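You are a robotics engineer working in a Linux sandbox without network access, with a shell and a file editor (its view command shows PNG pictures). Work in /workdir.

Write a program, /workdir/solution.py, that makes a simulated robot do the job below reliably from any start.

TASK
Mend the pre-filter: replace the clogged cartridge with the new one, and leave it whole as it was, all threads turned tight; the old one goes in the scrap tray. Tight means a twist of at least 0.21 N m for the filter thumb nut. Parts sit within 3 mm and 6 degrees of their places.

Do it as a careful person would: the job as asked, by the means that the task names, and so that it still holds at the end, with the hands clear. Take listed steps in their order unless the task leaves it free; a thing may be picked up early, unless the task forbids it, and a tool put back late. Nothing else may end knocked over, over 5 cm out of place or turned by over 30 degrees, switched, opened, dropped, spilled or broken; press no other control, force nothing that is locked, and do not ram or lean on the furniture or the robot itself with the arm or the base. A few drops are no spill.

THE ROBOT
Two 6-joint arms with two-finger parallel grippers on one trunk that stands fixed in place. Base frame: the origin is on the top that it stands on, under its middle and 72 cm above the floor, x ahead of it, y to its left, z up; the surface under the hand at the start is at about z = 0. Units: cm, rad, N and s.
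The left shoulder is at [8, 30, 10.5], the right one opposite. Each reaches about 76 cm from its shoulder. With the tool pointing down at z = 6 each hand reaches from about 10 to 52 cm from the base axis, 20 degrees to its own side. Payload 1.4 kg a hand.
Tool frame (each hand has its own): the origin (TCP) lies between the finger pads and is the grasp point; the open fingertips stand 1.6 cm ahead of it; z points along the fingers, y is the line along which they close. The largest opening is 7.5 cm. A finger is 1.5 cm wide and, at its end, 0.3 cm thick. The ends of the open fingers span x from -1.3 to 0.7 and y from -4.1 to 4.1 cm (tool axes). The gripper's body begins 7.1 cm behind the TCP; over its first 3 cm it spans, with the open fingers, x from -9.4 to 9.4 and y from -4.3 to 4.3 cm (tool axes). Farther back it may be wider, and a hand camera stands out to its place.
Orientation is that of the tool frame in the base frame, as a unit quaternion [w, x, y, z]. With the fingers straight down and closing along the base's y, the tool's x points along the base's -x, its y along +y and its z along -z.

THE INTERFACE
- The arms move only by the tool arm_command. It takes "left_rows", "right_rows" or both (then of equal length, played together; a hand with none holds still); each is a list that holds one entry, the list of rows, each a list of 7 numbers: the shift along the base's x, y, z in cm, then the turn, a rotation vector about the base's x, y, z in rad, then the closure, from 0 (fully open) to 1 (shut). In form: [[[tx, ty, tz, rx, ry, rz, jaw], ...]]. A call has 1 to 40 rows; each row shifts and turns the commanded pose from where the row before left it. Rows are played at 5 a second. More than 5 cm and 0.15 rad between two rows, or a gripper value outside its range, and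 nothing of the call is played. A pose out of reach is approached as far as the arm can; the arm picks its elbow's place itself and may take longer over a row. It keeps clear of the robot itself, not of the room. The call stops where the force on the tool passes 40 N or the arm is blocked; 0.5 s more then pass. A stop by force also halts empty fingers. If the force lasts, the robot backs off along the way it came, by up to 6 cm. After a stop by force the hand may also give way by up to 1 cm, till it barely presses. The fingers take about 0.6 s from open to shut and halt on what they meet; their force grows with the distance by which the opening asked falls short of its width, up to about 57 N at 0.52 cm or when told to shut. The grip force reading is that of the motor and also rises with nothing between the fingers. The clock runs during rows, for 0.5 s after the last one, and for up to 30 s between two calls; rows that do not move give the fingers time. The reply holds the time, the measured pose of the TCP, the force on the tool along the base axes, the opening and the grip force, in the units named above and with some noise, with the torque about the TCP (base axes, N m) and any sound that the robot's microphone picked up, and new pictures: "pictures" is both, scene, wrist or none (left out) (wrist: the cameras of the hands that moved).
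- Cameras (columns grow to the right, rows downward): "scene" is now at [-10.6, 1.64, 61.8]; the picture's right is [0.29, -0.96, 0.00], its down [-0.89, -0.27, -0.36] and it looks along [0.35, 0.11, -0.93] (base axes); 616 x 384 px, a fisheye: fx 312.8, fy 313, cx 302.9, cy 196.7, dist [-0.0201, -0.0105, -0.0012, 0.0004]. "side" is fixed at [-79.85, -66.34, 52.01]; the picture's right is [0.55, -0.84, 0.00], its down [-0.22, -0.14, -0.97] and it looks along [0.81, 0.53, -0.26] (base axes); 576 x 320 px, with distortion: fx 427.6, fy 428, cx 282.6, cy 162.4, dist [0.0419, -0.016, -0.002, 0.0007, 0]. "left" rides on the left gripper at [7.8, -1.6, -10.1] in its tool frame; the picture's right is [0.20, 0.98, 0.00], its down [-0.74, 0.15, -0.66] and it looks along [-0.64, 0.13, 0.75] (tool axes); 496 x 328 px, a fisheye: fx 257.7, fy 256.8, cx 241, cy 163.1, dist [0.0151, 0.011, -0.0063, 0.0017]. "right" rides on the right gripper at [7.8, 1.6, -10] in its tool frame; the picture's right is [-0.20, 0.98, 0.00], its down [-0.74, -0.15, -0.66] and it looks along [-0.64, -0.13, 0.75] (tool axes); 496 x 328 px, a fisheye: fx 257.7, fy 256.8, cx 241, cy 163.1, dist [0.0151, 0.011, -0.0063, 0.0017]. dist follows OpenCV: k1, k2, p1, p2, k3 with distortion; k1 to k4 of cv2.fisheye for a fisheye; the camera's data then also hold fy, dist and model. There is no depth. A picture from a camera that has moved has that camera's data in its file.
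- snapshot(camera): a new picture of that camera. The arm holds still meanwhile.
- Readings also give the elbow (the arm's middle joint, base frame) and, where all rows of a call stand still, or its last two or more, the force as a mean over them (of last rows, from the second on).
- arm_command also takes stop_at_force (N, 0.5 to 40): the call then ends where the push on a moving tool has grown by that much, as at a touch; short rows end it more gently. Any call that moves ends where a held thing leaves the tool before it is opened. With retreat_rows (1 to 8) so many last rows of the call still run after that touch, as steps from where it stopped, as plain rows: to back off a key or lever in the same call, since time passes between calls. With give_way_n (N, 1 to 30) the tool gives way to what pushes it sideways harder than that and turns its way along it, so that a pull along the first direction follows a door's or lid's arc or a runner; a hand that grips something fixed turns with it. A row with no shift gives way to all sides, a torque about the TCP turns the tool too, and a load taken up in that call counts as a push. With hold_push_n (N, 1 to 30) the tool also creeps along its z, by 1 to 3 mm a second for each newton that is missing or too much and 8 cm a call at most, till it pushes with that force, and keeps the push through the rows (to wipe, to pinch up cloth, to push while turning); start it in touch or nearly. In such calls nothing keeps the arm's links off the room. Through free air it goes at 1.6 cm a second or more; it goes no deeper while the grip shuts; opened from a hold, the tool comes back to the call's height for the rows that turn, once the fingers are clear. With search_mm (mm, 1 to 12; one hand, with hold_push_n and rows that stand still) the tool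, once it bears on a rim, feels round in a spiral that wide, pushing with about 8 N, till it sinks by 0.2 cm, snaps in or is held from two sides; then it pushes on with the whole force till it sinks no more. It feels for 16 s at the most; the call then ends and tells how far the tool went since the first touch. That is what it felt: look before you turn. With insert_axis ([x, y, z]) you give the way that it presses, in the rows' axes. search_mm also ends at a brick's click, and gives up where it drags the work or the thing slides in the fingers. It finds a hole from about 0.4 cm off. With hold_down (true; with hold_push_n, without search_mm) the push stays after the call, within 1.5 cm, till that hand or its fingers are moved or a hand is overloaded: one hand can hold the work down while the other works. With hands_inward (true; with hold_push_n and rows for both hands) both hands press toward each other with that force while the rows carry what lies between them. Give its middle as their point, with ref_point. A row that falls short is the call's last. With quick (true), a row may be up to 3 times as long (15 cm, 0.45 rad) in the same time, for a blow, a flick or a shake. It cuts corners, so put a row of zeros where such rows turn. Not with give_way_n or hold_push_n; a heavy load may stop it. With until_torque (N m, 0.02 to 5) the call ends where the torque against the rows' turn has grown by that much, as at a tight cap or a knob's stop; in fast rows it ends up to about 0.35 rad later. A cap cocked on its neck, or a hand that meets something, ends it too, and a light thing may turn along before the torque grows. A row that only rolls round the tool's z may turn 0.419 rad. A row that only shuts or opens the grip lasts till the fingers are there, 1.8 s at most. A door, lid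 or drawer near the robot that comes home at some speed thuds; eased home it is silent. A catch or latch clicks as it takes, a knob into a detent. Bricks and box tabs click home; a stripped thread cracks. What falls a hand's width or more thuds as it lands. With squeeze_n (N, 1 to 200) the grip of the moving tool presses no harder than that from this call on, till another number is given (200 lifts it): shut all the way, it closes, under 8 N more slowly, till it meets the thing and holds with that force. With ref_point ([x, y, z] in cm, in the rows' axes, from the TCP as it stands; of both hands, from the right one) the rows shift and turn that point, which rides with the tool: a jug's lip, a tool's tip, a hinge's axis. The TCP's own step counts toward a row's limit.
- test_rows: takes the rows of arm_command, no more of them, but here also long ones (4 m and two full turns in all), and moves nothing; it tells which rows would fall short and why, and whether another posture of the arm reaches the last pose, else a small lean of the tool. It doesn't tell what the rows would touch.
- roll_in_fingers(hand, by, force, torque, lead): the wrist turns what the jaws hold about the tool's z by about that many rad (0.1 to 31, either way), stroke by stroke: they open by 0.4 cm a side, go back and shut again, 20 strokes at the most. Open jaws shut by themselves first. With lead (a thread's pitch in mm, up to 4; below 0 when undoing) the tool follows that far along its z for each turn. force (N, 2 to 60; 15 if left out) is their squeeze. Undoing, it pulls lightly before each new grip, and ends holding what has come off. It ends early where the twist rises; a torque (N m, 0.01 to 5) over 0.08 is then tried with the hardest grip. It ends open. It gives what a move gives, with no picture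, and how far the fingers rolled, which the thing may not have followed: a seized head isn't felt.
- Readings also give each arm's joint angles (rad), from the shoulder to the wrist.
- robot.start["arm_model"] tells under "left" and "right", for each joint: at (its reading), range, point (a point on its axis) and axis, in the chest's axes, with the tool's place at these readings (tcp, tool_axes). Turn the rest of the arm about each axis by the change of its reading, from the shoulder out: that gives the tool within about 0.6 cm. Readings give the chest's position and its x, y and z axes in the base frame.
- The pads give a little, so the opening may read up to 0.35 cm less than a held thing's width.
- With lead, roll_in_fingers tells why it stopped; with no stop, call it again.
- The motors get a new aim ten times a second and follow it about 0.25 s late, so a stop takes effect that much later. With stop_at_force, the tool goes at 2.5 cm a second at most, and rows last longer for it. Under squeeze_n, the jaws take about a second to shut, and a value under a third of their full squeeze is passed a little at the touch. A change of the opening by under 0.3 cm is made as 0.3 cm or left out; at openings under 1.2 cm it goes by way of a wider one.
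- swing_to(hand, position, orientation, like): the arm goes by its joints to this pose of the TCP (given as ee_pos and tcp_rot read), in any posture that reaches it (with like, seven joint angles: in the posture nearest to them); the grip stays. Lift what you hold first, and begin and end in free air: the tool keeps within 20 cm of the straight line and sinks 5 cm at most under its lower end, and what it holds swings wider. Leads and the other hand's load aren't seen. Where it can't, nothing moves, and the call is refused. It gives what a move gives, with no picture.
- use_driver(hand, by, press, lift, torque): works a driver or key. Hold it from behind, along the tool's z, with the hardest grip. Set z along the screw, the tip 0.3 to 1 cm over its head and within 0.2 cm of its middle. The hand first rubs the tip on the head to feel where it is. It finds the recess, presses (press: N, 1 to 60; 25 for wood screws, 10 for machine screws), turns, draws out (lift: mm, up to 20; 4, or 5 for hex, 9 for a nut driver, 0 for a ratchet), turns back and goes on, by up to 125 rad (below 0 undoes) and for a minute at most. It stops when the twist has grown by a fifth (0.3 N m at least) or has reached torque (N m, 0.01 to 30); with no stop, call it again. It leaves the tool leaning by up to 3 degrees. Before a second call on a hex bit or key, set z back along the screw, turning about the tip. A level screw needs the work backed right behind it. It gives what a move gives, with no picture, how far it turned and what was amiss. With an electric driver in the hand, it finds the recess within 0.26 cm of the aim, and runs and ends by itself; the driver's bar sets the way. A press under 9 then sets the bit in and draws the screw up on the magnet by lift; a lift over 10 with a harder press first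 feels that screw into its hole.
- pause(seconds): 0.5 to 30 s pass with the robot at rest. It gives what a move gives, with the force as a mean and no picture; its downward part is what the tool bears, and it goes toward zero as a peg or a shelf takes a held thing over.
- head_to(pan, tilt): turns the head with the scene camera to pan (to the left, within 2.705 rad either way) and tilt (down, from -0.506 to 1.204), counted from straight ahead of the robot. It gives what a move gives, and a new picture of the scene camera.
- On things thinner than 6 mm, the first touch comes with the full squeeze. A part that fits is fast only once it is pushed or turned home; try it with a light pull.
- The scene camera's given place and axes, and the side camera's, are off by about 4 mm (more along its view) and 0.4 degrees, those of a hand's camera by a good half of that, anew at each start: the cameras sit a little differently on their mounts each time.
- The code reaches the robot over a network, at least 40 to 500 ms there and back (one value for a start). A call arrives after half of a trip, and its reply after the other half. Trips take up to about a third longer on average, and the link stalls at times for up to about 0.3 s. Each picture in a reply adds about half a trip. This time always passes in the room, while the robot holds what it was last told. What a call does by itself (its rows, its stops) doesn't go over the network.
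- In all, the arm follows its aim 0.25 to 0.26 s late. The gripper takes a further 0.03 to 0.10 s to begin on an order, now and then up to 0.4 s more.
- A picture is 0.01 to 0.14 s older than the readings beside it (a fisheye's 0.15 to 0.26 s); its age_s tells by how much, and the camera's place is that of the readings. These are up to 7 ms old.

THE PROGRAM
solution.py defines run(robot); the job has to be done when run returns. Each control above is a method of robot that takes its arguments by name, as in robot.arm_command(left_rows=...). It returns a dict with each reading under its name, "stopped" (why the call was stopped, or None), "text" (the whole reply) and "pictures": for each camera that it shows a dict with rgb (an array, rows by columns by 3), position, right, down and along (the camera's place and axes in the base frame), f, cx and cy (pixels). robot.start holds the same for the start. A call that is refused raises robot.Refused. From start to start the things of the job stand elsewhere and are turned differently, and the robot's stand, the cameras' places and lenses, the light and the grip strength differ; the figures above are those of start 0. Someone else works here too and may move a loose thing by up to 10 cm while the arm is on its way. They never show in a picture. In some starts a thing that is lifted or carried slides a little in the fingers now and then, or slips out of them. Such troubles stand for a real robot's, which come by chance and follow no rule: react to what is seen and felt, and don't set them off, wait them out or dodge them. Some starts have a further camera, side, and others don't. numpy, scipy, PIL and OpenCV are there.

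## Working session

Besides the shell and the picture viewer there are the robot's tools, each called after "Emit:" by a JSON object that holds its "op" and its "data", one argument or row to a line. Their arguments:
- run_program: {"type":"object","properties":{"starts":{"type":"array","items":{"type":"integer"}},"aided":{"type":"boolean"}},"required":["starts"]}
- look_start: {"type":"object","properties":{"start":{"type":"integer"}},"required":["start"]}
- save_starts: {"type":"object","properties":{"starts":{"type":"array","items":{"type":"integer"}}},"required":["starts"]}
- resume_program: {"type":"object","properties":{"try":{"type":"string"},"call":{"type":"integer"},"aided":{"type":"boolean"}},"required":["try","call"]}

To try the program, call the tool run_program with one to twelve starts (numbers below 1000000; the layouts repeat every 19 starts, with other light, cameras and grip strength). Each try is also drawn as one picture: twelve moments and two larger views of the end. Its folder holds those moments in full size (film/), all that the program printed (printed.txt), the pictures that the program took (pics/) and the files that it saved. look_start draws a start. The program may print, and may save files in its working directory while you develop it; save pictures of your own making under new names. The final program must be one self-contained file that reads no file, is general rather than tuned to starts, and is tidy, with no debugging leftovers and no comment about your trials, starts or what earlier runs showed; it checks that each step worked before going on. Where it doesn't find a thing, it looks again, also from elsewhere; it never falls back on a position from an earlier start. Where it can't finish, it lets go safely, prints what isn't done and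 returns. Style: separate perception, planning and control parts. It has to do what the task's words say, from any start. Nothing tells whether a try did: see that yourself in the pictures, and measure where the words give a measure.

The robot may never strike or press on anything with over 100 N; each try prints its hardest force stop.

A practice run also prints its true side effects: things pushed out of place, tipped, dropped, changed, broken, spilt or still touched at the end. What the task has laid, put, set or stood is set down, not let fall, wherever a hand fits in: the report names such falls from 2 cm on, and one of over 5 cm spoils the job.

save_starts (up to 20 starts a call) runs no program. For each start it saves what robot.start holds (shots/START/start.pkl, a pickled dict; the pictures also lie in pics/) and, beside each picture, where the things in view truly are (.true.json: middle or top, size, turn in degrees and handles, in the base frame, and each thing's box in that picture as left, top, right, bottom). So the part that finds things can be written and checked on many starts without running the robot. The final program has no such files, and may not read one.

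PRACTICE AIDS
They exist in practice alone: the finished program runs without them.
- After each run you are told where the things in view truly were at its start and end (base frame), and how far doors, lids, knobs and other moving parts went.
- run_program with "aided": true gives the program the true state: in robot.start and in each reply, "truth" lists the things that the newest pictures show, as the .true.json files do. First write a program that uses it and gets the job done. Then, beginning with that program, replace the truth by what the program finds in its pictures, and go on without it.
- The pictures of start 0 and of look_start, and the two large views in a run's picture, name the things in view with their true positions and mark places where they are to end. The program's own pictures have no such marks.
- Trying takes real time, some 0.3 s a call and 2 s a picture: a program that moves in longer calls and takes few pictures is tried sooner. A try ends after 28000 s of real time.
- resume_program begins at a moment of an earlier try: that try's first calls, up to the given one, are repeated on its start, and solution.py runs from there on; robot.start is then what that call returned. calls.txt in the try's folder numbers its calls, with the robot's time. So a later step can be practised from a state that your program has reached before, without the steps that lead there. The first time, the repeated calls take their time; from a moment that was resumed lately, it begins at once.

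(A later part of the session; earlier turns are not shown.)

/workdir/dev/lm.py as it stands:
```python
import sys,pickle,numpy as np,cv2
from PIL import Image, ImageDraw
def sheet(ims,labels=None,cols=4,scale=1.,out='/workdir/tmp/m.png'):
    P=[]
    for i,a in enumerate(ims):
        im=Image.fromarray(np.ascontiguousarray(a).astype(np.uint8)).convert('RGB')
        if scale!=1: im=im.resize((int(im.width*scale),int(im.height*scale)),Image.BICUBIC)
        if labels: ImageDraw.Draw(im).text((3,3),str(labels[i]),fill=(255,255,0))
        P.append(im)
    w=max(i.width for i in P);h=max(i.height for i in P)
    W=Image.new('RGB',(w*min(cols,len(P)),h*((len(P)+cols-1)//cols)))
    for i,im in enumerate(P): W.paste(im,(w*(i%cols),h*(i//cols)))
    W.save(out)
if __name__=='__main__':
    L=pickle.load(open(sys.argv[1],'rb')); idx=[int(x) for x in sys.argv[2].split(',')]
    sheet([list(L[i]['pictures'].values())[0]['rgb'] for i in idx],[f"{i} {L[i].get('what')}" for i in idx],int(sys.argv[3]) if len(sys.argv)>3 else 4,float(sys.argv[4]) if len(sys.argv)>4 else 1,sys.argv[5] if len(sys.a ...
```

```bash
cd /workdir/dev; cat tail.py; cat build.py; cat ed.py; cat b1.py; cat ds.py; cat dump.py; cat s1.py
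```

```text
# ------------------------------------------------------------------ development only
import pickle as _pk, os as _os, traceback as _tb, time as _time, json as _json
np.set_printoptions(linewidth=220, suppress=True, precision=2)
_run = run
_TN = {'cap': 'rod cap', 'thumb nut': 'filter thumb nut', 'cover': 'filter cover', 'barrel': 'filter barrel', 'seal': 'cartridge seal',
       'clogged cartridge': 'clogged cartridge', 'new cartridge': 'new cartridge', 'base': 'water filter base', 'scrap': 'scrap tray'}
class _Log:
    """Logs every call; first replays an old log up to the moment of a resume."""
    def __init__(s, robot, old=None):
        s.robot = robot; s.Refused = robot.Refused if robot else RuntimeError; s.old = old or []; s.log = [s.old[0] if old else robot.start]; s.start = s.log[0]; s.t = 0; s.truth = {}; s.note(s.start)
    def note(s, r):
        s.t = r.get('time', s.t)
        for x in r.get('truth') or []:
            if 'centre' in x: s.truth[x['name']] = x
    def __getattr__(s, name):
        def call(**kw):
            n = len(s.log)
            if n < len(s.old):
                r = s.old[n]
                if r['call'][0] != name: print('!! replay mismatch', n, name, r['call'][0])
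            elif s.robot is None: raise SystemExit
            else:
                try: r = getattr(s.robot, name)(**kw)
                except s.robot.Refused as e: r = {'refused': str(e), 'text': 'refused ' + str(e)}
                r['call'] = (name, kw)
            s.log.append(r); s.note(r)
            x = [l for l in r['text'].split('\n') if not l.startswith(('left_', 'right_', 'chest', 'head pan', 'time')) and 'joints allow' not in l and l.strip()]
            if name == 'test_rows': x = [l[:150] for l in x if 'would fall short' in r['text']][:2]
            if x or r.get('stopped'): print(f'      #{n} t={s.t} {name}', r.get('stopped') or '', *x)
            if 'refused' in r: raise s.Refused(r['refused'])
            return r
        return call
_S = {}
def _true(name):
    x = _S['R'].truth.get(_TN[name])
    return None if x is None else np.array([*x['centre'][:2], x['foot_top_z'][0]])
def _fmt(v):
    if isinstance(v, Part): return v.name
    if isinstance(v, Pose): return f'{v.at}'
    if isinstance(v, Fit): return f'{v.pose.at} s{v.support:.2f} n{v.count}'
    if isinstance(v, (float, np.floating)): return f'{v:.2f}'
    if isinstance(v, (tuple, list)): return '(' + ' '.join(_fmt(x) for x in v[:4]) + ')'
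    if isinstance(v, (Picture, dict)) or callable(v): return ''
    return str(v)
def _rel(job, name, at):
    a, b = _true(name), _true('base')
    if a is None or b is None or job.base is None: return ''
    return f" vs truth(rel) {(at - job.base.at - (a - b)) * 10} mm tilt {_S['R'].truth[_TN[name]]['tilt']}"
def _wrap(cls, name, after=None, before=False):
    f = getattr(cls, name) if cls else globals()[name]
    def g(*a, **k):
        R = _S['R']; args = ' '.join(_fmt(x) for x in (a[1:] if cls else a))
        if before: print(f'== #{len(R.log)} t={R.t} {name} {args}')
        r = f(*a, **k)
        if after: print(f'   #{len(R.log) - 1} t={R.t} {name} {args} -> {_fmt(r)} {after(r, *a, **k)}')
        return r
    setattr(cls, name, g) if cls else globals().__setitem__(name, g)
for _n in ('survey', 'calibrate', 'stow', 'unscrew', 'discard', 'mount', 'screw_down', 'check', 'leave', 'recover'):
    if hasattr(Job, _n): _wrap(Job, _n, before=True)
_wrap(Job, 'survey', lambda r, j: f"{j.arm.side} base {j.base.at} {np.degrees(j.base.yaw):.0f} true {_true('base')} new {j.loose[NEW].at} {_true('new cartridge')} scrap {j.scrap_tray.at} {_true('scrap')}")
_wrap(Job, 'sight_filter', lambda r, j: f"err {j.model.errors[:3]} {np.degrees(j.model.errors[3:])} mount {j.model.mount.at - j.model.drawn_mount.at} s{j.model.mount_support:.2f} wood {j.arm.wood}")
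_wrap(ArmModel, 'calibrate', lambda r, *a: '') if 0 else None
_cal = ArmModel.calibrate
def _cal2(s, v, *a):
    r = _cal(s, v, *a); print(f'      calib {len(v)} {r[0]} misfit {r[1] * 10:.2f} mm'); return r
ArmModel.calibrate = _cal2
_bf = best_fit
def best_fit(picture, shape, guess, radius, *a, **k):
    f = _bf(picture, shape, guess, radius, *a, **k)
    if picture.rgb.shape[1] < 600 and len(shape) and (radius > NEAR or not hasattr(shape[0], 'radius') or len(shape) == 1): print(f"      #{len(_S['R'].log) - 1} fit r{radius} d {f.pose.at - guess.at} s{f.support:.2f} n{f.count}")
    return f
_wrap(Job, 'locate_filter', lambda r, j: f"{j.base.at} true {_true('base')}")
_wrap(Job, 'locate_part', lambda r, j, p: f"{j.loose[p].at}" + _rel(j, p.name, j.loose[p].at))
_wrap(Job, 'locate_scrap_tray', lambda r, j: f"{j.scrap_tray.at}" + _rel(j, 'scrap', j.scrap_tray.at))
_wrap(Job, 'measure_grasp', lambda r, j: f"{j.grasp.at} w {j.arm.width}" + _rel(j, j.held.name, j.held_pose.at))
_wrap(Job, 'grip_axes', lambda r, j, p, s, t: f"pitch {np.arccos(-r[2, 2]):.2f} turn {wrap(tool_yaw(r) - j.model.bearing(s.at)):.2f}".replace('\n', '')) if 0 else None
_ga = Job.grip_axes
def _ga2(j, p, s, t):
    r = _ga(j, p, s, t); print(f"   grip {p.name} pitch {np.arccos(-r[2, 2]):.2f} turn {wrap(tool_yaw(r) - j.model.bearing(s.at)):.2f} from {s.at} to {t.at}"); return r
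Job.grip_axes = _ga2
_wrap(Job, 'pick', lambda r, j, p, t: f"{j.grasp.at} w {j.arm.width}")
_wrap(Job, 'release', lambda r, j: '')
_wrap(Job, 'reach_nut', lambda r, j, *a: '')
_wrap(Job, 'tighten', lambda r, j, *a: str([x.get(j.arm.side + '_ft_torque', [0] * 3)[2] for x in _S['R'].log[-24:]]))
_wrap(Arm, 'settle', lambda r, a, g, *x, **k: f"err {(a.pose.at - g.at) * 10}")
_wrap(Arm, 'feel', lambda r, a, g, *x, **k: f"moved {(a.pose.at - g.at) * 10} F {a.reply[a.side + '_contact_force']} w {a.width}")
_wrap(Arm, 'shut', lambda r, a, *x: f"w {a.width}")
_st = Arm.stroke
def _st2(a, *x, **k):
    _st(a, *x, **k); print(f"      stroke t={_S['R'].t} {a.pose.at} w {a.width} T {a.twist}")
Job_init = Job.__init__
def _init(j, r): Job_init(j, r); _S['job'] = j
Job.__init__ = _init
Arm.stroke = _st2
def run(robot, old=None):
    if robot and robot.start['time'] > 0.5:
        old = _pk.load(open(open('/workdir/dev/resume.txt').read().strip() + '/log.pkl', 'rb'))
        old = old[:1 + min(i for i, r in enumerate(old) if r.get('text') == robot.start['text'])]
    R = _S['R'] = _Log(robot, old)
    try: _run(R)
    except Exception: _tb.print_exc(file=__import__('sys').stdout)
    finally:
        print('calls', len(R.log), 'time', R.t)
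        if robot: _pk.dump(R.log, open('log.pkl', 'wb'))
import glob,sys
s=''.join(open(f).read() for f in sorted(glob.glob('/workdir/src/*.py')))
open('/workdir/dev/sol.py','w').write(s)
if len(sys.argv)>1:
    tail='' if sys.argv[1]=='final' else open(f'/workdir/dev/{sys.argv[1]}.py').read()
    open('/workdir/solution.py','w').write(s+tail)
def sub(f,a,b,n=1):
    f='/workdir/src/'+f; s=open(f).read(); assert a in s,(f,a); open(f,'w').write(s.replace(a,b,n))
def between(f,a,b,new):
    f='/workdir/src/'+f; s=open(f).read(); i=s.index(a); j=s.index(b,i+1) if b else len(s); open(f,'w').write(s[:i]+new+s[j:])
from ds import *
from viz import overlay; from lm import sheet
@dataclass(frozen=True)
class Rim:
    radius: float
    bore: float
    top: float
    cue: tuple
    def raised(self,h): return replace(self,top=self.top+h)
    def edges(self,eye):
        step=spacing(eye-self.top*UP)
        return np.concatenate([ring_edges(self.radius,self.top,self.cue,step),ring_edges(self.bore,self.top,self.cue,step)*np.array([1,1,-1,1])[:,None]])
    def hides(self,eye,points): return np.zeros(len(points),bool)
E=[];G=[];H=[]
for D in load('014_*'):
    n=0
    for e in D['pics']:
        if e['part']=='barrel' and n<1: n+=1; E.append((D,e))
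        if e['why']=='locate_filter' and e['stack'][-1:]==['barrel'] and D['st']!='30': G.append((D,e))
        if e['held']=='barrel': H.append((D,e))
    D['pics']=None
if __name__=='__main__':
  for cue in ((-1,0,1),(-2,0,2),(-2,0,1),(-2.5,.5,1.5),(-3,2,1)):
   for r,b in ((2.8,2.5),(2.8,2.55)):
    sh=(Rim(r,b,7.2,cue),); o=[]
    for D,e in E:
        a=arm_at(D,e); pic=a.picture(e['data']); g=Pose(e['loose']['barrel'][0])
        f=best_fit(pic,sh,g,2.5,np.array([.5,.5,.6,.01,.01,0])); o.append(f'{(f.pose.at[2]-g.at[2])*10:5.1f} s{f.support:.2f}')
    o.append('|')
    for D,e in G:
        a=arm_at(D,e); pic=a.picture(e['data']); bl=[((replace(PARTS[e['held']].drum,solid=True),),a.pose.then(Pose(*e['grasp'])))] if e['held'] else []
        F=pic.fit(filter_shape(stack(e)),Pose(*e['base']),STANDING,bl).pose; g=F.then(Pose(3.2*UP))
        f=best_fit(pic,sh,g,.4,np.array([.3,.3,.6,.01,.01,0]),bl); o.append(f"{D['st']}:{(F.inner(f.pose.at)[2]-true(e,'barrel')[2])*10:4.1f} s{f.support:.2f}")
    print(cue,b,*o)
  sh=(Rim(2.8,2.5,7.2,(-2,0,2)),); ims=[]
  for D,e in G+H[1::2]:
        a=arm_at(D,e); pic=a.picture(e['data']); g=a.pose.then(Pose(*e['grasp'])) if e['held']=='barrel' else Pose(true(e,'barrel')-true(e,'base')+e['base'][0])
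        f=best_fit(pic,sh,g,.4,np.array([.3,.3,.6,.01,.01,0])); ims.append(overlay(pic,[(sh,f.pose)],1.5,(110,0,400,240)))
  sheet(ims,None,4,.85)
import pickle,glob,numpy as np
import sol
from sol import *
np.set_printoptions(linewidth=220,suppress=True,precision=2)
PARTS={p.name:p for p in (CAP,NUT,COVER,BARREL,SEAL,OLD,NEW)}; PARTS['thumb nut~']=LOOSE_NUT
TN={'cap':'rod cap','thumb nut':'filter thumb nut','cover':'filter cover','barrel':'filter barrel','seal':'cartridge seal','clogged cartridge':'clogged cartridge','new cartridge':'new cartridge','base':'water filter base','scrap':'scrap tray'}
def true(e,name):
    x=e['truth'].get(TN[name]); return None if x is None else np.array([*x['centre'][:2],x['foot_top_z'][0]])
def load(pat='*'):
    for f in sorted(glob.glob(f'/workdir/dev/data/{pat}.pkl')): yield pickle.load(open(f,'rb'))
class FakeRobot:
    def __init__(s,st): s.start=st
def arm_at(D,e,model=None):
    a=D.get('_arm') or Arm(FakeRobot(D['start']),D['side']); D['_arm']=a
    a.read=e['angles']; a.play=np.zeros(6); a.reply={a.side+'_grip_width':e['width']}; a.wood=D['wood']
    if model: a.model=model
    else: a.model.errors=e['errors']; a.model.mount=Pose(*e['mount'])
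    return a
def stack(e): return [PARTS[n] for n in e['stack']]
"""Replays logs with the solution that made them and keeps what each picture and touch needs."""
import pickle,sys,io,contextlib,copy,os,importlib.util,numpy as np
run=sys.argv[1]
for st in sys.argv[2:]:
    spec=importlib.util.spec_from_file_location('S',f'/workdir/dev/data/sol_{run}.py'); S=importlib.util.module_from_spec(spec); spec.loader.exec_module(S)
    L=pickle.load(open(f'../runs/{run}_start{st}/log.pkl','rb')); D={'pics':[],'touch':[],'start':L[0],'sight':None,'st':st}
    P=lambda p: None if p is None else (p.at,p.axes)
    def state(j):
        a=j.arm; R=S._S['R']
        return dict(i=len(R.log)-1,angles=a.angles.copy(),read=a.read.copy(),width=a.width,stack=[p.name+('~' if p is S.LOOSE_NUT else '') for p in j.stack],held=j.held and j.held.name,grasp=P(j.grasp),base=P(j.base),loose={k.name:P(v) for k,v in j.loose.items()},
            truth=copy.deepcopy(R.truth),fresh=[t['name'] for t in R.log[-1].get('truth') or []],errors=j.model.errors.copy(),mount=P(j.model.mount),F=a.reply[a.side+'_contact_force'])
    sh=S.Arm.shoot
    def shoot(a):
        d=sh(a); fr=sys._getframe(1); names=[]
        while fr: names.append(fr.f_code.co_name); fr=fr.f_back
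        why=[n for n in names if n in('measure_grasp','locate_part','locate_filter','locate_scrap_tray','sight_filter','sight_gap')]
        fr=sys._getframe(1); part=None
        while fr:
            if fr.f_code.co_name=='locate_part': part=fr.f_locals['part'].name
            fr=fr.f_back
        D['pics'].append(dict(state(S._S['job']),data=d,why=why[0] if why else '',part=part)); return d
    S.Arm.shoot=shoot
    fe=S.Arm.feel
    def feel(a,*x):
        r=fe(a,*x); fr=sys._getframe(1); names=[]
        while fr: names.append(fr.f_code.co_name); fr=fr.f_back
        D['touch'].append(dict(state(S._S['job']),hit=r,why=[n for n in names if n in('set_down','thread_on','unscrew')][0],scrap='discard' in names)); return r
    S.Arm.feel=feel
    ca=S.ArmModel.calibrate
    def cal(m,v,lm,sp): D['sight']=([(s.angles,P(s.pose),s.weight,s.height) for s in v],lm,sp); return ca(m,v,lm,sp)
    S.ArmModel.calibrate=cal
    out=io.StringIO()
    with contextlib.redirect_stdout(out):
        try: S.run(None,old=L)
        except SystemExit: pass
    j=S._S['job']; D['side']=j.arm and j.arm.side; D['wood']=j.arm and j.arm.wood; D['tablewood']=j.table.wood
    print(st,len(D['pics']),len(D['touch']),'mismatch' in out.getvalue(),flush=True)
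    pickle.dump(D,open(f'data/{run}_{st}.pkl','wb'))
from ds import *
import json
for i in range(19):
    s=pickle.load(open(f'../shots/{i}/start.pkl','rb')); d=s['pictures']['scene']
    T={t['name']:t for t in json.load(open(f'../shots/{i}/pics/000_scene.true.json'))['things'] if 'centre' in t}
    m=TableMap(); m.add(d,[]); p=m.picture; b=np.array(T['water filter base']['centre'])*FLAT
    c=p.colour(b+ring(2.3)+11.1*UP); o=f'{i} cover {c} g/b {c[1]/c[2]:.2f} tint {tint(c):.1f}'
    if 'blue cartridge tray' in T:
        t=np.array(T['blue cartridge tray']['centre'])*FLAT; px=p.read(p.rgb,p.project(t+grid(4.5,.5)+.6*UP)); px=px[tint(px)>2.4]
        if len(px): c=np.median(px,0); o+=f' tray {c} g/b {c[1]/c[2]:.2f} tint {tint(c):.1f} n{len(px)} dist {norm(t-b):.0f}'
    print(o,d['position'])
```

```bash
cd /workdir; cat dev/t6.py; cat dev/viz.py; ls runs | tail -20; ls dev/data; ls shots; sed -n 1,140p runs/014_start37/printed.txt | cut -c1-220
```

```text
import pickle,json,time
from sol import *; from viz import *
ims=[];lab=[]
for i in range(19):
    s=pickle.load(open(f'../shots/{i}/start.pkl','rb')); d=s['pictures']['scene']
    T={t['name']:np.array(t['centre']) for t in json.load(open(f'../shots/{i}/pics/000_scene.true.json'))['things'] if 'centre' in t}
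    limbs=[]
    for side in('left','right'): M=ArmModel(s,side); limbs+=M.limbs(M.angles_of(s))
    m=TableMap(); m.add(d,limbs); t=time.time(); st=[OLD,SEAL,BARREL,COVER,NUT,CAP]
    F=m.find_things(st); F=[F[0],F[2],F[1]]
    print(i,len(m._islands()),round(time.time()-t,1),*[None if f is None else f'{(f.pose.at-T[n])[:2]} {f.support:.2f} {f.count} |' for f,n in zip(F,('water filter base','scrap tray','blue cartridge tray'))])
    m.picture.rgb[...,1]+=.25*is_wood(cv2.GaussianBlur(m.picture.rgb,(0,0),1.))
    ims.append(overlay(m.picture,[(sh,f.pose) for f,sh in zip(F,(filter_shape(st),(SCRAP_TRAY,),(BLUE_TRAY,))) if f],1,(60,40,560,340))); lab.append(i)
sheet(ims,lab,4)
import numpy as np, cv2
import sol
from lm import sheet
np.set_printoptions(linewidth=220,suppress=True,precision=2)
def overlay(pic,items,S=2,crop=None,mask=True):
    im=np.clip(pic.rgb*(150,115,70) if pic.rgb.mean()<5 else pic.rgb,0,255).astype(np.uint8)
    im=cv2.resize(im,None,fx=S,fy=S,interpolation=cv2.INTER_CUBIC)
    if mask:
        m=cv2.resize(pic.clear,None,fx=S,fy=S,interpolation=cv2.INTER_NEAREST)==0; im[m]=im[m]*.8+(0,25,0)
    for k,it in enumerate(items):
        shape,pose=it[:2]; rows=sol.outline(shape,pose,pic.pose.at,it[2] if len(it)>2 else ())
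        for u in pic.project(pose.outer(rows[:,0])):
            x,y=np.round((u+.5)*S-.5).astype(int)
            if 0<=x<im.shape[1]-1 and 0<=y<im.shape[0]-1: im[y:y+2,x:x+2]=[(255,0,0),(0,255,0),(255,0,255),(0,255,255)][k%4]
    if crop: im=im[int(crop[1]*S):int(crop[3]*S),int(crop[0]*S):int(crop[2]*S)]
    return im
008_start3
009_start0
010_start0
011_start0
012_start0
013_start0
013_start1
013_start6
014_start19
014_start20
014_start23
014_start24
014_start25
014_start26
014_start28
014_start29
014_start30
014_start34
014_start35
014_start37
014_19.pkl
014_20.pkl
014_23.pkl
014_24.pkl
014_25.pkl
014_26.pkl
014_30.pkl
014_34.pkl
014_35.pkl
014_37.pkl
obs.pk
sol014_plain.py
sol_014.py
0
1
10
11
12
13
14
15
16
17
18
2
3
4
5
6
7
8
9
== #1 t=0.0 survey 
   #8 t=23.5 survey  -> None left base [13.56 10.85  0.  ] 77 true [13.2 10.5  0. ] new [20.75 30.45  0.5 ] [20.5 30.   0.5] scrap [ 26.11 -21.57   0.  ] [ 25.5 -21.6   0. ]
== #9 t=23.5 calibrate 
      #11 fit r4.5 d [-0.83 -1.72  0.78] s0.93 n110
      calib 1 [13.42 10.78  0.  ] misfit 0.01 mm
      calib 2 [13.41 10.84  0.  ] misfit 0.83 mm
      calib 3 [13.36 10.83  0.  ] misfit 0.94 mm
      calib 4 [13.32 10.85  0.  ] misfit 0.77 mm
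      calib 5 [13.39 10.85  0.  ] misfit 1.26 mm
      calib 6 [13.39 10.85  0.  ] misfit 1.20 mm
      calib 7 [13.34 10.88  0.  ] misfit 1.21 mm
      calib 8 [13.33 10.84  0.  ] misfit 1.22 mm
      calib 9 [13.31 10.81  0.  ] misfit 1.24 mm
      calib 10 [13.31 10.81  0.  ] misfit 1.16 mm
   #41 t=85.1 sight_filter  -> True err [ 0.99  0.13 -0.63] [ 0.72 -0.12  0.76  0.19 -1.09  3.33 -0.46 -6.  ] mount [0.1  0.   0.08] s0.97 wood [161. 125.  83.]
== #42 t=85.1 stow cap
      #44 fit r2.5 d [-0.08  0.01 -0.05] s0.87 n181
   #44 t=88.4 locate_filter  -> None [13.21 10.79  0.  ] true [13.2 10.5  0. ]
      #45 t=88.4 snapshot  taken
   grip cap pitch 0.00 turn 0.00 from [13.21 10.79 12.4 ] to [27.27 18.92  0.  ]
   #49 t=93.4 settle [13.21 10.79 14.45] 0.12 -> None err [-0.07 -0.35  0.72]
   #50 t=95.6 shut 30 -> None w 1.69
      #51 t=97.5 arm_command  heard: pop
   #51 t=97.5 pick cap  -> None [ 0.01 -0.    1.95] w 1.69
      #52 t=97.5 snapshot  taken
   #59 t=110.3 feel [27.29 18.91  3.35] -3.20 0.40 -> True moved [  0.29   0.3  -16.89] F [0.8, -0.7, 6.3] w 1.69
   #62 t=114.4 release  -> [27.29 18.95 -0.29] 
== #63 t=114.4 unscrew 
      #65 fit r2.5 d [ 0.14  0.08 -0.03] s0.90 n159
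   #65 t=120.1 locate_filter  -> None [13.31 10.82  0.  ] true [13.2 10.5  0. ]
   #68 t=124.2 settle [13.31 10.82 12.95] 0.12 -> None err [-0.6  -0.17  0.14]
   #70 t=124.2 reach_nut thumb nut 0.00 -> (-1.21 -2.96 0.54) 
      stroke t=132.5 [13.28 10.71 12.91] w 2.73 T -0.04
      stroke t=141.6 [13.31 10.73 13.  ] w 2.93 T -0.08
      stroke t=150.7 [13.31 10.72 13.04] w 2.77 T -0.05
      stroke t=159.7 [13.33 10.74 13.05] w 2.95 T -0.07
      stroke t=168.8 [13.31 10.73 13.17] w 2.77 T -0.05
      stroke t=177.9 [13.36 10.76 13.2 ] w 2.95 T -0.06
      stroke t=187.1 [13.34 10.74 13.29] w 2.78 T -0.06
      stroke t=196.2 [13.29 10.73 13.34] w 2.92 T -0.07
      stroke t=205.4 [13.35 10.77 13.34] w 2.81 T -0.08
      stroke t=214.6 [13.39 10.79 13.44] w 2.9 T -0.1
      stroke t=223.7 [13.31 10.78 13.53] w 2.87 T -0.02
      stroke t=232.9 [13.4  10.81 13.54] w 2.84 T -0.06
   #107 t=234.5 feel [13.31 10.82 13.55] 0.60 0.60 -> False moved [0.71 0.16 4.74] F [-1.0, 2.4, -2.8] w 2.84
== #110 t=237.2 stow thumb nut
      #112 fit r2.5 d [0.02 0.07 0.03] s0.87 n157
   #112 t=243.9 locate_filter  -> None [13.29 10.87  0.  ] true [13.2 10.5  0. ]
      #113 t=243.9 snapshot  taken
   grip thumb nut pitch 0.00 turn 0.00 from [13.29 10.87 11.7 ] to [32.89 27.84  0.  ]
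   #119 t=250.9 settle [13.29 10.87 13.7 ] 0.12 -> None err [-0.76 -0.33 -0.16]
   #120 t=253.0 shut 30 -> None w 2.9
   #121 t=255.3 pick thumb nut  -> None [-0.01  0.    1.99] w 2.9
      #122 t=255.3 snapshot  taken
   #129 t=268.9 feel [32.89 27.84  3.39] -3.20 0.40 -> True moved [ -1.72   1.56 -15.62] F [-0.8, 0.4, 5.3] w 2.9
   #132 t=273.0 release  -> [32.73 28.   -0.16] 
== #133 t=273.0 stow cover
      #135 fit r2.5 d [-0.03 -0.01 -0.03] s0.90 n118
   #135 t=279.3 locate_filter  -> None [13.25 10.86  0.  ] true [13.2 10.5  0. ]
      #136 t=279.3 snapshot  taken
   grip cover pitch 0.00 turn 0.00 from [13.25 10.86  9.6 ] to [29.93 42.47  0.  ]
   #141 t=285.6 settle [13.25 10.86 11.85] 0.12 -> None err [-0.78 -0.87 -0.13]
   #142 t=287.6 shut 30 -> None w 5.45
   #143 t=290.6 pick cover  -> None [0.07 0.   2.2 ] w 5.45
      #144 t=290.6 snapshot  taken
   #150 t=304.2 feel [29.99 42.5   3.6 ] -3.20 0.40 -> True moved [ -2.62   2.03 -12.77] F [-0.3, 1.4, 6.2] w 5.45
   #153 t=308.3 release  -> [29.67 42.69  0.12] 
== #154 t=308.3 stow barrel
      #156 fit r2.5 d [ 0.14 -0.05 -0.1 ] s0.68 n141
   #156 t=315.9 locate_filter  -> None [13.38 10.74  0.  ] true [13.2 10.5  0. ]
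      #157 t=315.9 snapshot  taken
   grip barrel pitch 0.25 turn 0.00 from [13.38 10.74  3.  ] to [22.04 52.94  0.  ]
   #161 t=322.0 settle [13.38 10.74  9.2 ] 0.12 -> None err [-1.01  0.01 -0.21]
   #162 t=324.0 shut 30 -> None w 5.47
   #163 t=328.3 pick barrel  -> None [ 1.49 -0.03  5.95] w 5.47
      #164 t=328.3 snapshot  taken
   #169 t=341.3 feel [22.04 52.94  7.53] -3.20 0.40 -> True moved [-4.43  0.89 -8.68] F [-0.2, 0.4, 8.0] w 5.47
   #172 t=345.5 release  -> [21.56 53.    0.53] 
== #173 t=345.5 stow seal
      #175 fit r2.5 d [-0.02  0.1  -0.11] s0.76 n141
   #175 t=353.6 locate_filter  -> None [13.34 10.78  0.  ] true [13.2 10.5  0. ]
      #176 t=353.6 snapshot  taken
   grip seal pitch 0.00 turn 0.00 from [13.34 10.78  9.  ] to [28.53 10.22  0.  ]
   #183 t=362.3 settle [13.34 10.78 10.85] 0.12 -> None err [-1.01 -0.62  0.2 ]
   #184 t=364.6 shut 30 -> None w 3.51
   #185 t=367.4 pick seal  -> None [0.05 0.   1.86] w 3.51
      #186 t=367.4 snapshot  taken
   #193 t=379.8 feel [28.57 10.18  3.26] -3.20 0.40 -> True moved [  0.53   0.57 -16.88] F [0.5, -0.6, 4.4] w 3.51
   #196 t=383.9 release  -> [28.59 10.28 -0.29] 
== #197 t=383.9 discard 
      #199 fit r2.5 d [0.   0.08 0.06] s0.66 n140
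   #199 t=389.3 locate_filter  -> None [13.32 10.86  0.  ] true [13.2 10.5  0. ]
   grip clogged cartridge pitch 0.55 turn 0.00 from [13.32 10.86  3.  ] to [ 26.47 -22.5    0.4 ]
   #205 t=398.2 settle [13.32 10.86  8.2 ] 0.12 -> None err [-0.72  0.1   0.62]
   #206 t=400.6 shut 30 -> None w 3.46
   #207 t=404.7 pick clogged cartridge  -> None [2.73 0.01 4.52] w 3.46
      #210 fit r2.5 d [-0.37  0.34  0.31] s0.88 n51
   #210 t=410.0 locate_scrap_tray  -> None [ 25.74 -21.22   0.31] vs truth(rel) [1.27 0.15 3.07] mm tilt 0
   #217 t=421.2 feel [ 25.19 -19.78   7.08] -3.20 0.40 -> True moved [  1.83  -1.21 -14.97] F [1.1, -2.7, 8.5] w 3.46
   #220 t=425.5 release  -> [ 25.42 -19.98   0.3 ] 
      #223 fit r2.5 d [ 0.   -0.02  0.15] s0.59 n103
   #223 t=430.5 locate_part clogged cartridge -> None [ 25.42 -20.     0.45] vs truth(rel) [ 0.01 -1.65  0.49] mm tilt 0
== #224 t=430.5 mount new cartridge
      #226 fit r2.5 d [-0.24  0.31  0.09] s0.84 n110
   #226 t=440.4 locate_part new cartridge -> None [20.51 30.76  0.59] vs truth(rel) [-1.05  3.92  0.91] mm tilt 0
      #228 t=440.4 test_rows  left hand would fall short: row 16, 17, 18 (row 16: the arm would meet the robot's body; short by 1.6 cm and 0.0 rad; no clear posture reaches the las
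   grip new cartridge pitch 0.20 turn 0.45 from [20.51 30.76  0.59] to [13.32 10.86  3.  ]
   #232 t=447.7 settle [20.51 30.76  5.39] 0.12 -> None err [-0.64 -0.06  0.88]
   #233 t=450.1 shut 30 -> None w 3.35
   #234 t=452.6 pick new cartridge  -> None [0.96 0.03 4.84] w 3.35
      #237 fit r2.5 d [-0.07 -0.31  0.01] s0.62 n91
   #237 t=460.1 locate_filter  -> None [13.23 10.54  0.  ] true [13.2 10.5  0. ]
   #240 t=464.1 measure_grasp  -> None [0.86 0.   4.85] w 3.35 vs truth(rel) [0.54 2.96 0.66] mm tilt 1
   #246 t=470.8 settle [13.19 10.62 18.47] 0.05 -> None err [-0.48  0.09 -0.45]
   #247 t=472.4 feel [13.19 10.62 18.47] -10.85 1.20 -> True moved [-0.22 -0.08 -4.53] F [-0.1, -1.8, 7.0] w 3.35
   #252 t=477.8 settle [13.28 10.5  18.47] 0.05 -> None err [-0.35  0.13  0.15]
   #253 t=479.4 feel [13.28 10.5  18.47] -10.85 1.20 -> True moved [-0.29  0.05 -4.26] F [0.4, -0.6, 7.1] w 3.35
   #256 t=483.0 settle [13.19 10.77 18.47] 0.05 -> None err [-0.17 -0.18  0.17]
   #266 t=499.7 feel [13.19 10.77 18.47] -10.85 1.20 -> True moved [  -0.     -0.97 -104.68] F [-0.4, -1.8, 6.9] w 3.35
   #269 t=504.1 release  -> [13.24 10.6   3.08] 
== #270 t=504.1 mount seal
      #272 fit r2.5 d [ 0.04  0.09 -0.07] s0.98 n51
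   #272 t=509.8 locate_part seal -> None [28.63 10.37 -0.36] vs truth(rel) [ 1.96  3.22 -3.55] mm tilt 0
   grip seal pitch 0.00 turn 0.00 from [28.63 10.37 -0.36] to [13.23 10.54  9.  ]
   #277 t=515.9 settle [28.63 10.37  1.49] 0.12 -> None err [-0.18 -0.18  1.17]
   #278 t=518.2 shut 30 -> None w 3.53
   #279 t=520.6 pick seal  -> None [-0.12  0.    1.98] w 3.52
      #282 fit r2.5 d [-0.1   0.31  0.12] s0.78 n120
   #282 t=526.7 locate_filter  -> None [13.19 10.91  0.  ] true [13.2 10.5  0. ]
   #285 t=530.8 measure_grasp  -> None [-0.26  0.01  2.06] w 3.52 vs truth(rel) [ 1.48 -2.21 -1.71] mm tilt 0
   #291 t=537.1 settle [13.07 11.2  15.6 ] 0.05 -> None err [-0.93 -0.4   0.32]
   #292 t=538.7 feel [13.07 11.2  15.6 ] -4.85 1.20 -> True moved [-0.6  -0.58 -6.38] F [-0.2, -2.9, 5.2] w 3.52
   #298 t=545.8 settle [13.13 11.23 15.6 ] 0.05 -> None err [-1.06  0.3   0.18]
   #299 t=547.5 feel [13.13 11.23 15.6 ] -4.85 1.20 -> True moved [-0.7  -0.16 -6.3 ] F [-0.6, -2.2, 4.9] w 3.52
   #300 t=549.0 settle [13.16 11.08 15.6 ] 0.05 -> None err [-0.2  -0.32 -0.3 ]
   #305 t=557.5 feel [13.16 11.08 15.6 ] -4.85 1.20 -> False moved [  0.37  -2.15 -46.86] F [-0.2, -1.3, 5.8] w 3.52
   #308 t=561.6 release  -> [13.33 10.56  8.87] 
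== #309 t=561.6 mount barrel
      #311 fit r2.5 d [ 0.06 -0.24 -0.09] s0.34 n115
   #311 t=569.9 locate_part barrel -> None [21.61 52.76  0.44] vs truth(rel) [-2.79  5.49  4.43] mm tilt 0
```

```bash
cd /workdir; sed -n 140,260p runs/014_start37/printed.txt | cut -c1-200; ls runs/014_start37; cat runs/014_start37/*.txt | head -0; for f in runs/014_start37/*; do echo $f; done
```

```text
   #311 t=569.9 locate_part barrel -> None [21.61 52.76  0.44] vs truth(rel) [-2.79  5.49  4.43] mm tilt 0
   grip barrel pitch 0.25 turn 0.00 from [21.61 52.76  0.44] to [13.19 10.91  3.  ]
   #318 t=578.2 settle [21.61 52.76  6.64] 0.12 -> None err [-0.29  1.97  0.97]
   #319 t=580.3 shut 30 -> None w 5.47
   #320 t=582.8 pick barrel  -> None [ 1.57 -0.    6.09] w 5.47
      #323 fit r2.5 d [-0.02 -0.3   0.  ] s0.78 n72
   #323 t=591.6 locate_filter  -> None [13.19 10.65  0.  ] true [13.2 10.5  0. ]
   #326 t=596.0 measure_grasp  -> None [1.19 0.02 6.22] w 5.47 vs truth(rel) [2.32 0.05 0.67] mm tilt 3
   #332 t=605.2 settle [13.02 10.94 10.28] 0.05 -> None err [-0.05 -0.87 -0.34]
   #334 t=607.9 feel [13.02 10.94 10.28] -1.25 1.20 -> True moved [-0.51 -0.48 -9.19] F [0.8, -0.8, 6.9] w 5.47
   #337 t=612.0 release  -> [13.14 10.59  3.03] 
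== #338 t=612.0 mount cover
      #340 fit r2.5 d [ 0.07 -0.01 -0.02] s0.97 n74
   #340 t=619.9 locate_part cover -> None [29.74 42.67  0.1 ] vs truth(rel) [-0.54  9.25  1.02] mm tilt 0
   grip cover pitch 0.00 turn 0.00 from [29.74 42.67  0.1 ] to [13.19 10.65  9.6 ]
   #344 t=624.8 settle [29.74 42.67  2.35] 0.12 -> None err [-0.56 -0.01  0.62]
   #345 t=626.9 shut 30 -> None w 5.45
   #346 t=629.3 pick cover  -> None [-0.02  0.01  2.24] w 5.45
      #349 fit r2.5 d [-0.16  0.18  0.06] s0.64 n100
   #349 t=637.1 locate_filter  -> None [13.09 10.8   0.  ] true [13.2 10.5  0. ]
   #352 t=641.1 measure_grasp  -> None [-0.07  0.05  2.27] w 5.45 vs truth(rel) [2.59 0.88 1.69] mm tilt 2
   #355 t=644.9 settle [13.06 10.86 15.18] 0.05 -> None err [-0.38 -0.07 -0.25]
   #356 t=646.3 feel [13.06 10.86 15.18] -3.61 1.20 -> True moved [-0.25 -0.22 -4.09] F [0.2, -2.8, 5.1] w 5.45
   #360 t=650.6 settle [13.15 10.74 15.18] 0.05 -> None err [-0.35  0.03 -0.04]
   #361 t=652.1 feel [13.15 10.74 15.18] -3.61 1.20 -> True moved [ 0.12 -1.22 -4.1 ] F [0.6, -2.5, 5.4] w 5.45
   #367 t=658.4 settle [13.03 11.01 15.18] 0.05 -> None err [-0.61 -0.35  0.05]
   #368 t=660.1 feel [13.03 11.01 15.18] -3.61 1.20 -> True moved [-0.35 -0.32 -4.17] F [0.1, -2.8, 6.3] w 5.45
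   #374 t=666.5 settle [13.18 10.95 15.18] 0.05 -> None err [-0.57 -0.04 -0.58]
   #378 t=673.0 feel [13.18 10.95 15.18] -3.61 1.20 -> True moved [  0.17  -1.02 -32.16] F [0.9, -3.9, 3.1] w 5.45
   #381 t=677.1 release  -> [13.23 10.77  9.69] 
== #382 t=677.1 mount thumb nut
      #384 fit r2.5 d [-0.11 -0.07  0.06] s0.89 n35
   #384 t=683.3 locate_part thumb nut -> None [32.62 27.93 -0.1 ] vs truth(rel) [ 2.38  4.28 -1.04] mm tilt 0
   grip thumb nut pitch 0.00 turn 0.00 from [32.62 27.93 -0.1 ] to [13.09 10.8  11.7 ]
   #389 t=689.2 settle [32.62 27.93  1.9 ] 0.12 -> None err [-0.6  -0.17  0.33]
   #390 t=691.2 shut 30 -> None w 2.9
   #391 t=693.7 pick thumb nut  -> None [0.01 0.01 2.04] w 2.9
      #394 fit r2.5 d [0.02 0.01 0.  ] s0.87 n93
   #394 t=700.3 locate_filter  -> None [13.17 10.82  0.  ] true [13.2 10.5  0. ]
   #397 t=704.5 measure_grasp  -> None [-0.12  0.01  2.07] w 2.9 vs truth(rel) [ 0.5  -0.06  1.02] mm tilt 2
   #401 t=708.8 settle [13.12 10.96 15.61] 0.05 -> None err [-0.11  0.04  0.38]
   #403 t=712.5 feel [13.12 10.96 15.61] -2.15 1.20 -> True moved [ -0.12  -0.95 -17.87] F [2.5, -1.9, 5.5] w 2.89
   #406 t=716.6 release  -> [13.17 10.71 11.76] 
== #407 t=716.6 screw_down 
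      #409 fit r2.5 d [ 0.04  0.03 -0.  ] s0.90 n156
   #409 t=719.6 locate_filter  -> None [13.2  10.82  0.  ] true [13.2 10.5  0. ]
   #413 t=724.8 settle [13.2  10.82 13.55] 0.12 -> None err [-0.18 -0.59 -0.14]
   #415 t=724.8 reach_nut thumb nut 37.70 -> (-1.21 -2.96 0.54) 
      stroke t=733.4 [13.2  10.72 13.65] w 2.76 T 0.03
      stroke t=742.7 [13.28 10.71 13.6 ] w 2.95 T 0.07
      stroke t=751.8 [13.29 10.7  13.54] w 2.76 T 0.08
      stroke t=761.0 [13.24 10.73 13.46] w 2.95 T 0.06
      stroke t=770.1 [13.27 10.75 13.41] w 2.76 T 0.09
      stroke t=779.3 [13.28 10.75 13.44] w 2.95 T 0.08
      stroke t=788.4 [13.29 10.72 13.33] w 2.76 T 0.06
      stroke t=797.8 [13.28 10.73 13.32] w 2.95 T 0.04
      stroke t=807.3 [13.31 10.73 13.26] w 2.75 T 0.02
      stroke t=816.5 [13.37 10.75 13.25] w 2.96 T 0.09
      #448 t=825.3 arm_command stopped in row 9 (left hand): the torque grew by the amount asked; the commanded pose is now the measured one stopped in row 9 (left hand): the torque grew by the amount
      stroke t=826.4 [13.36 10.96 13.14] w 2.81 T 0.18
      stroke t=828.8 [13.48 10.89 12.83] w 4.6 T -0.01
   #453 t=831.9 settle [13.2  10.82 12.95] 0.08 -> None err [ 1.24  0.02 -0.88]
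   #459 t=840.1 shut 40 -> None w 2.89
   #475 t=860.5 tighten [13.2  10.82 12.95] -2.15 -0.86 -> (True -1.39) [-0.02, 0.0, 0.06, 0.06, 0.04, 0.06, 0.0, 0.05, 0.17, 0.31, 0.27, 0.21, 0.2, 0.19, 0.16, 0.12, 0.07, 0.0, 0.0, 0.18, 0.24, 0.32,
== #478 t=863.0 mount cap
      #480 fit r2.5 d [-0.02 -0.01 -0.03] s0.94 n26
   #480 t=869.2 locate_part cap -> None [27.27 18.94 -0.32] vs truth(rel) [ 1.69  0.26 -3.16] mm tilt 0
   grip cap pitch 0.00 turn 0.00 from [27.27 18.94 -0.32] to [13.2  10.82 12.4 ]
   #484 t=874.0 settle [27.27 18.94  1.73] 0.12 -> None err [-0.58  0.18 -0.77]
   #485 t=876.2 shut 30 -> None w 1.71
   #486 t=878.7 pick cap  -> None [-0.05  0.01  1.86] w 1.71
      #489 fit r2.5 d [-0.07 -0.04 -0.03] s0.86 n137
   #489 t=884.6 locate_filter  -> None [13.19 10.82  0.  ] true [13.2 10.5  0. ]
   #492 t=888.4 measure_grasp  -> None [-0.13  0.03  1.88] w 1.71 vs truth(rel) [ 1.83 -0.52 -1.06] mm tilt 1
   #498 t=895.1 settle [13.13 10.92 15.43] 0.05 -> None err [ 0.05 -0.88 -0.04]
   #500 t=898.0 feel [13.13 10.92 15.43] -1.45 1.20 -> False moved [  0.11  -0.76 -11.45] F [1.9, -2.7, 4.8] w 1.71
      #502 t=901.9 arm_command  heard: snap
   #506 t=908.2 release  -> [13.25 10.71 12.21] 
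== #507 t=908.2 check 
      #509 fit r2.5 d [ 0.06  0.02 -0.05] s0.84 n171
   #509 t=911.3 locate_filter  -> None [13.23 10.81  0.  ] true [13.2 10.5  0. ]
      #509 fit r0.5 d [-0.02 -0.   -0.07] s0.83 n71
      #509 fit r0.5 d [0. 0. 0.] s0.00 n0
Could not check the filter: the thumb nut is not seen in its place.
Not done: check the filter
== #510 t=911.3 leave 
calls 512 time 919.4
calls.txt
film
film.png
log.pkl
pics
printed.txt
solution.py
runs/014_start37/calls.txt
runs/014_start37/film
runs/014_start37/film.png
runs/014_start37/log.pkl
runs/014_start37/pics
runs/014_start37/printed.txt
runs/014_start37/solution.py
```

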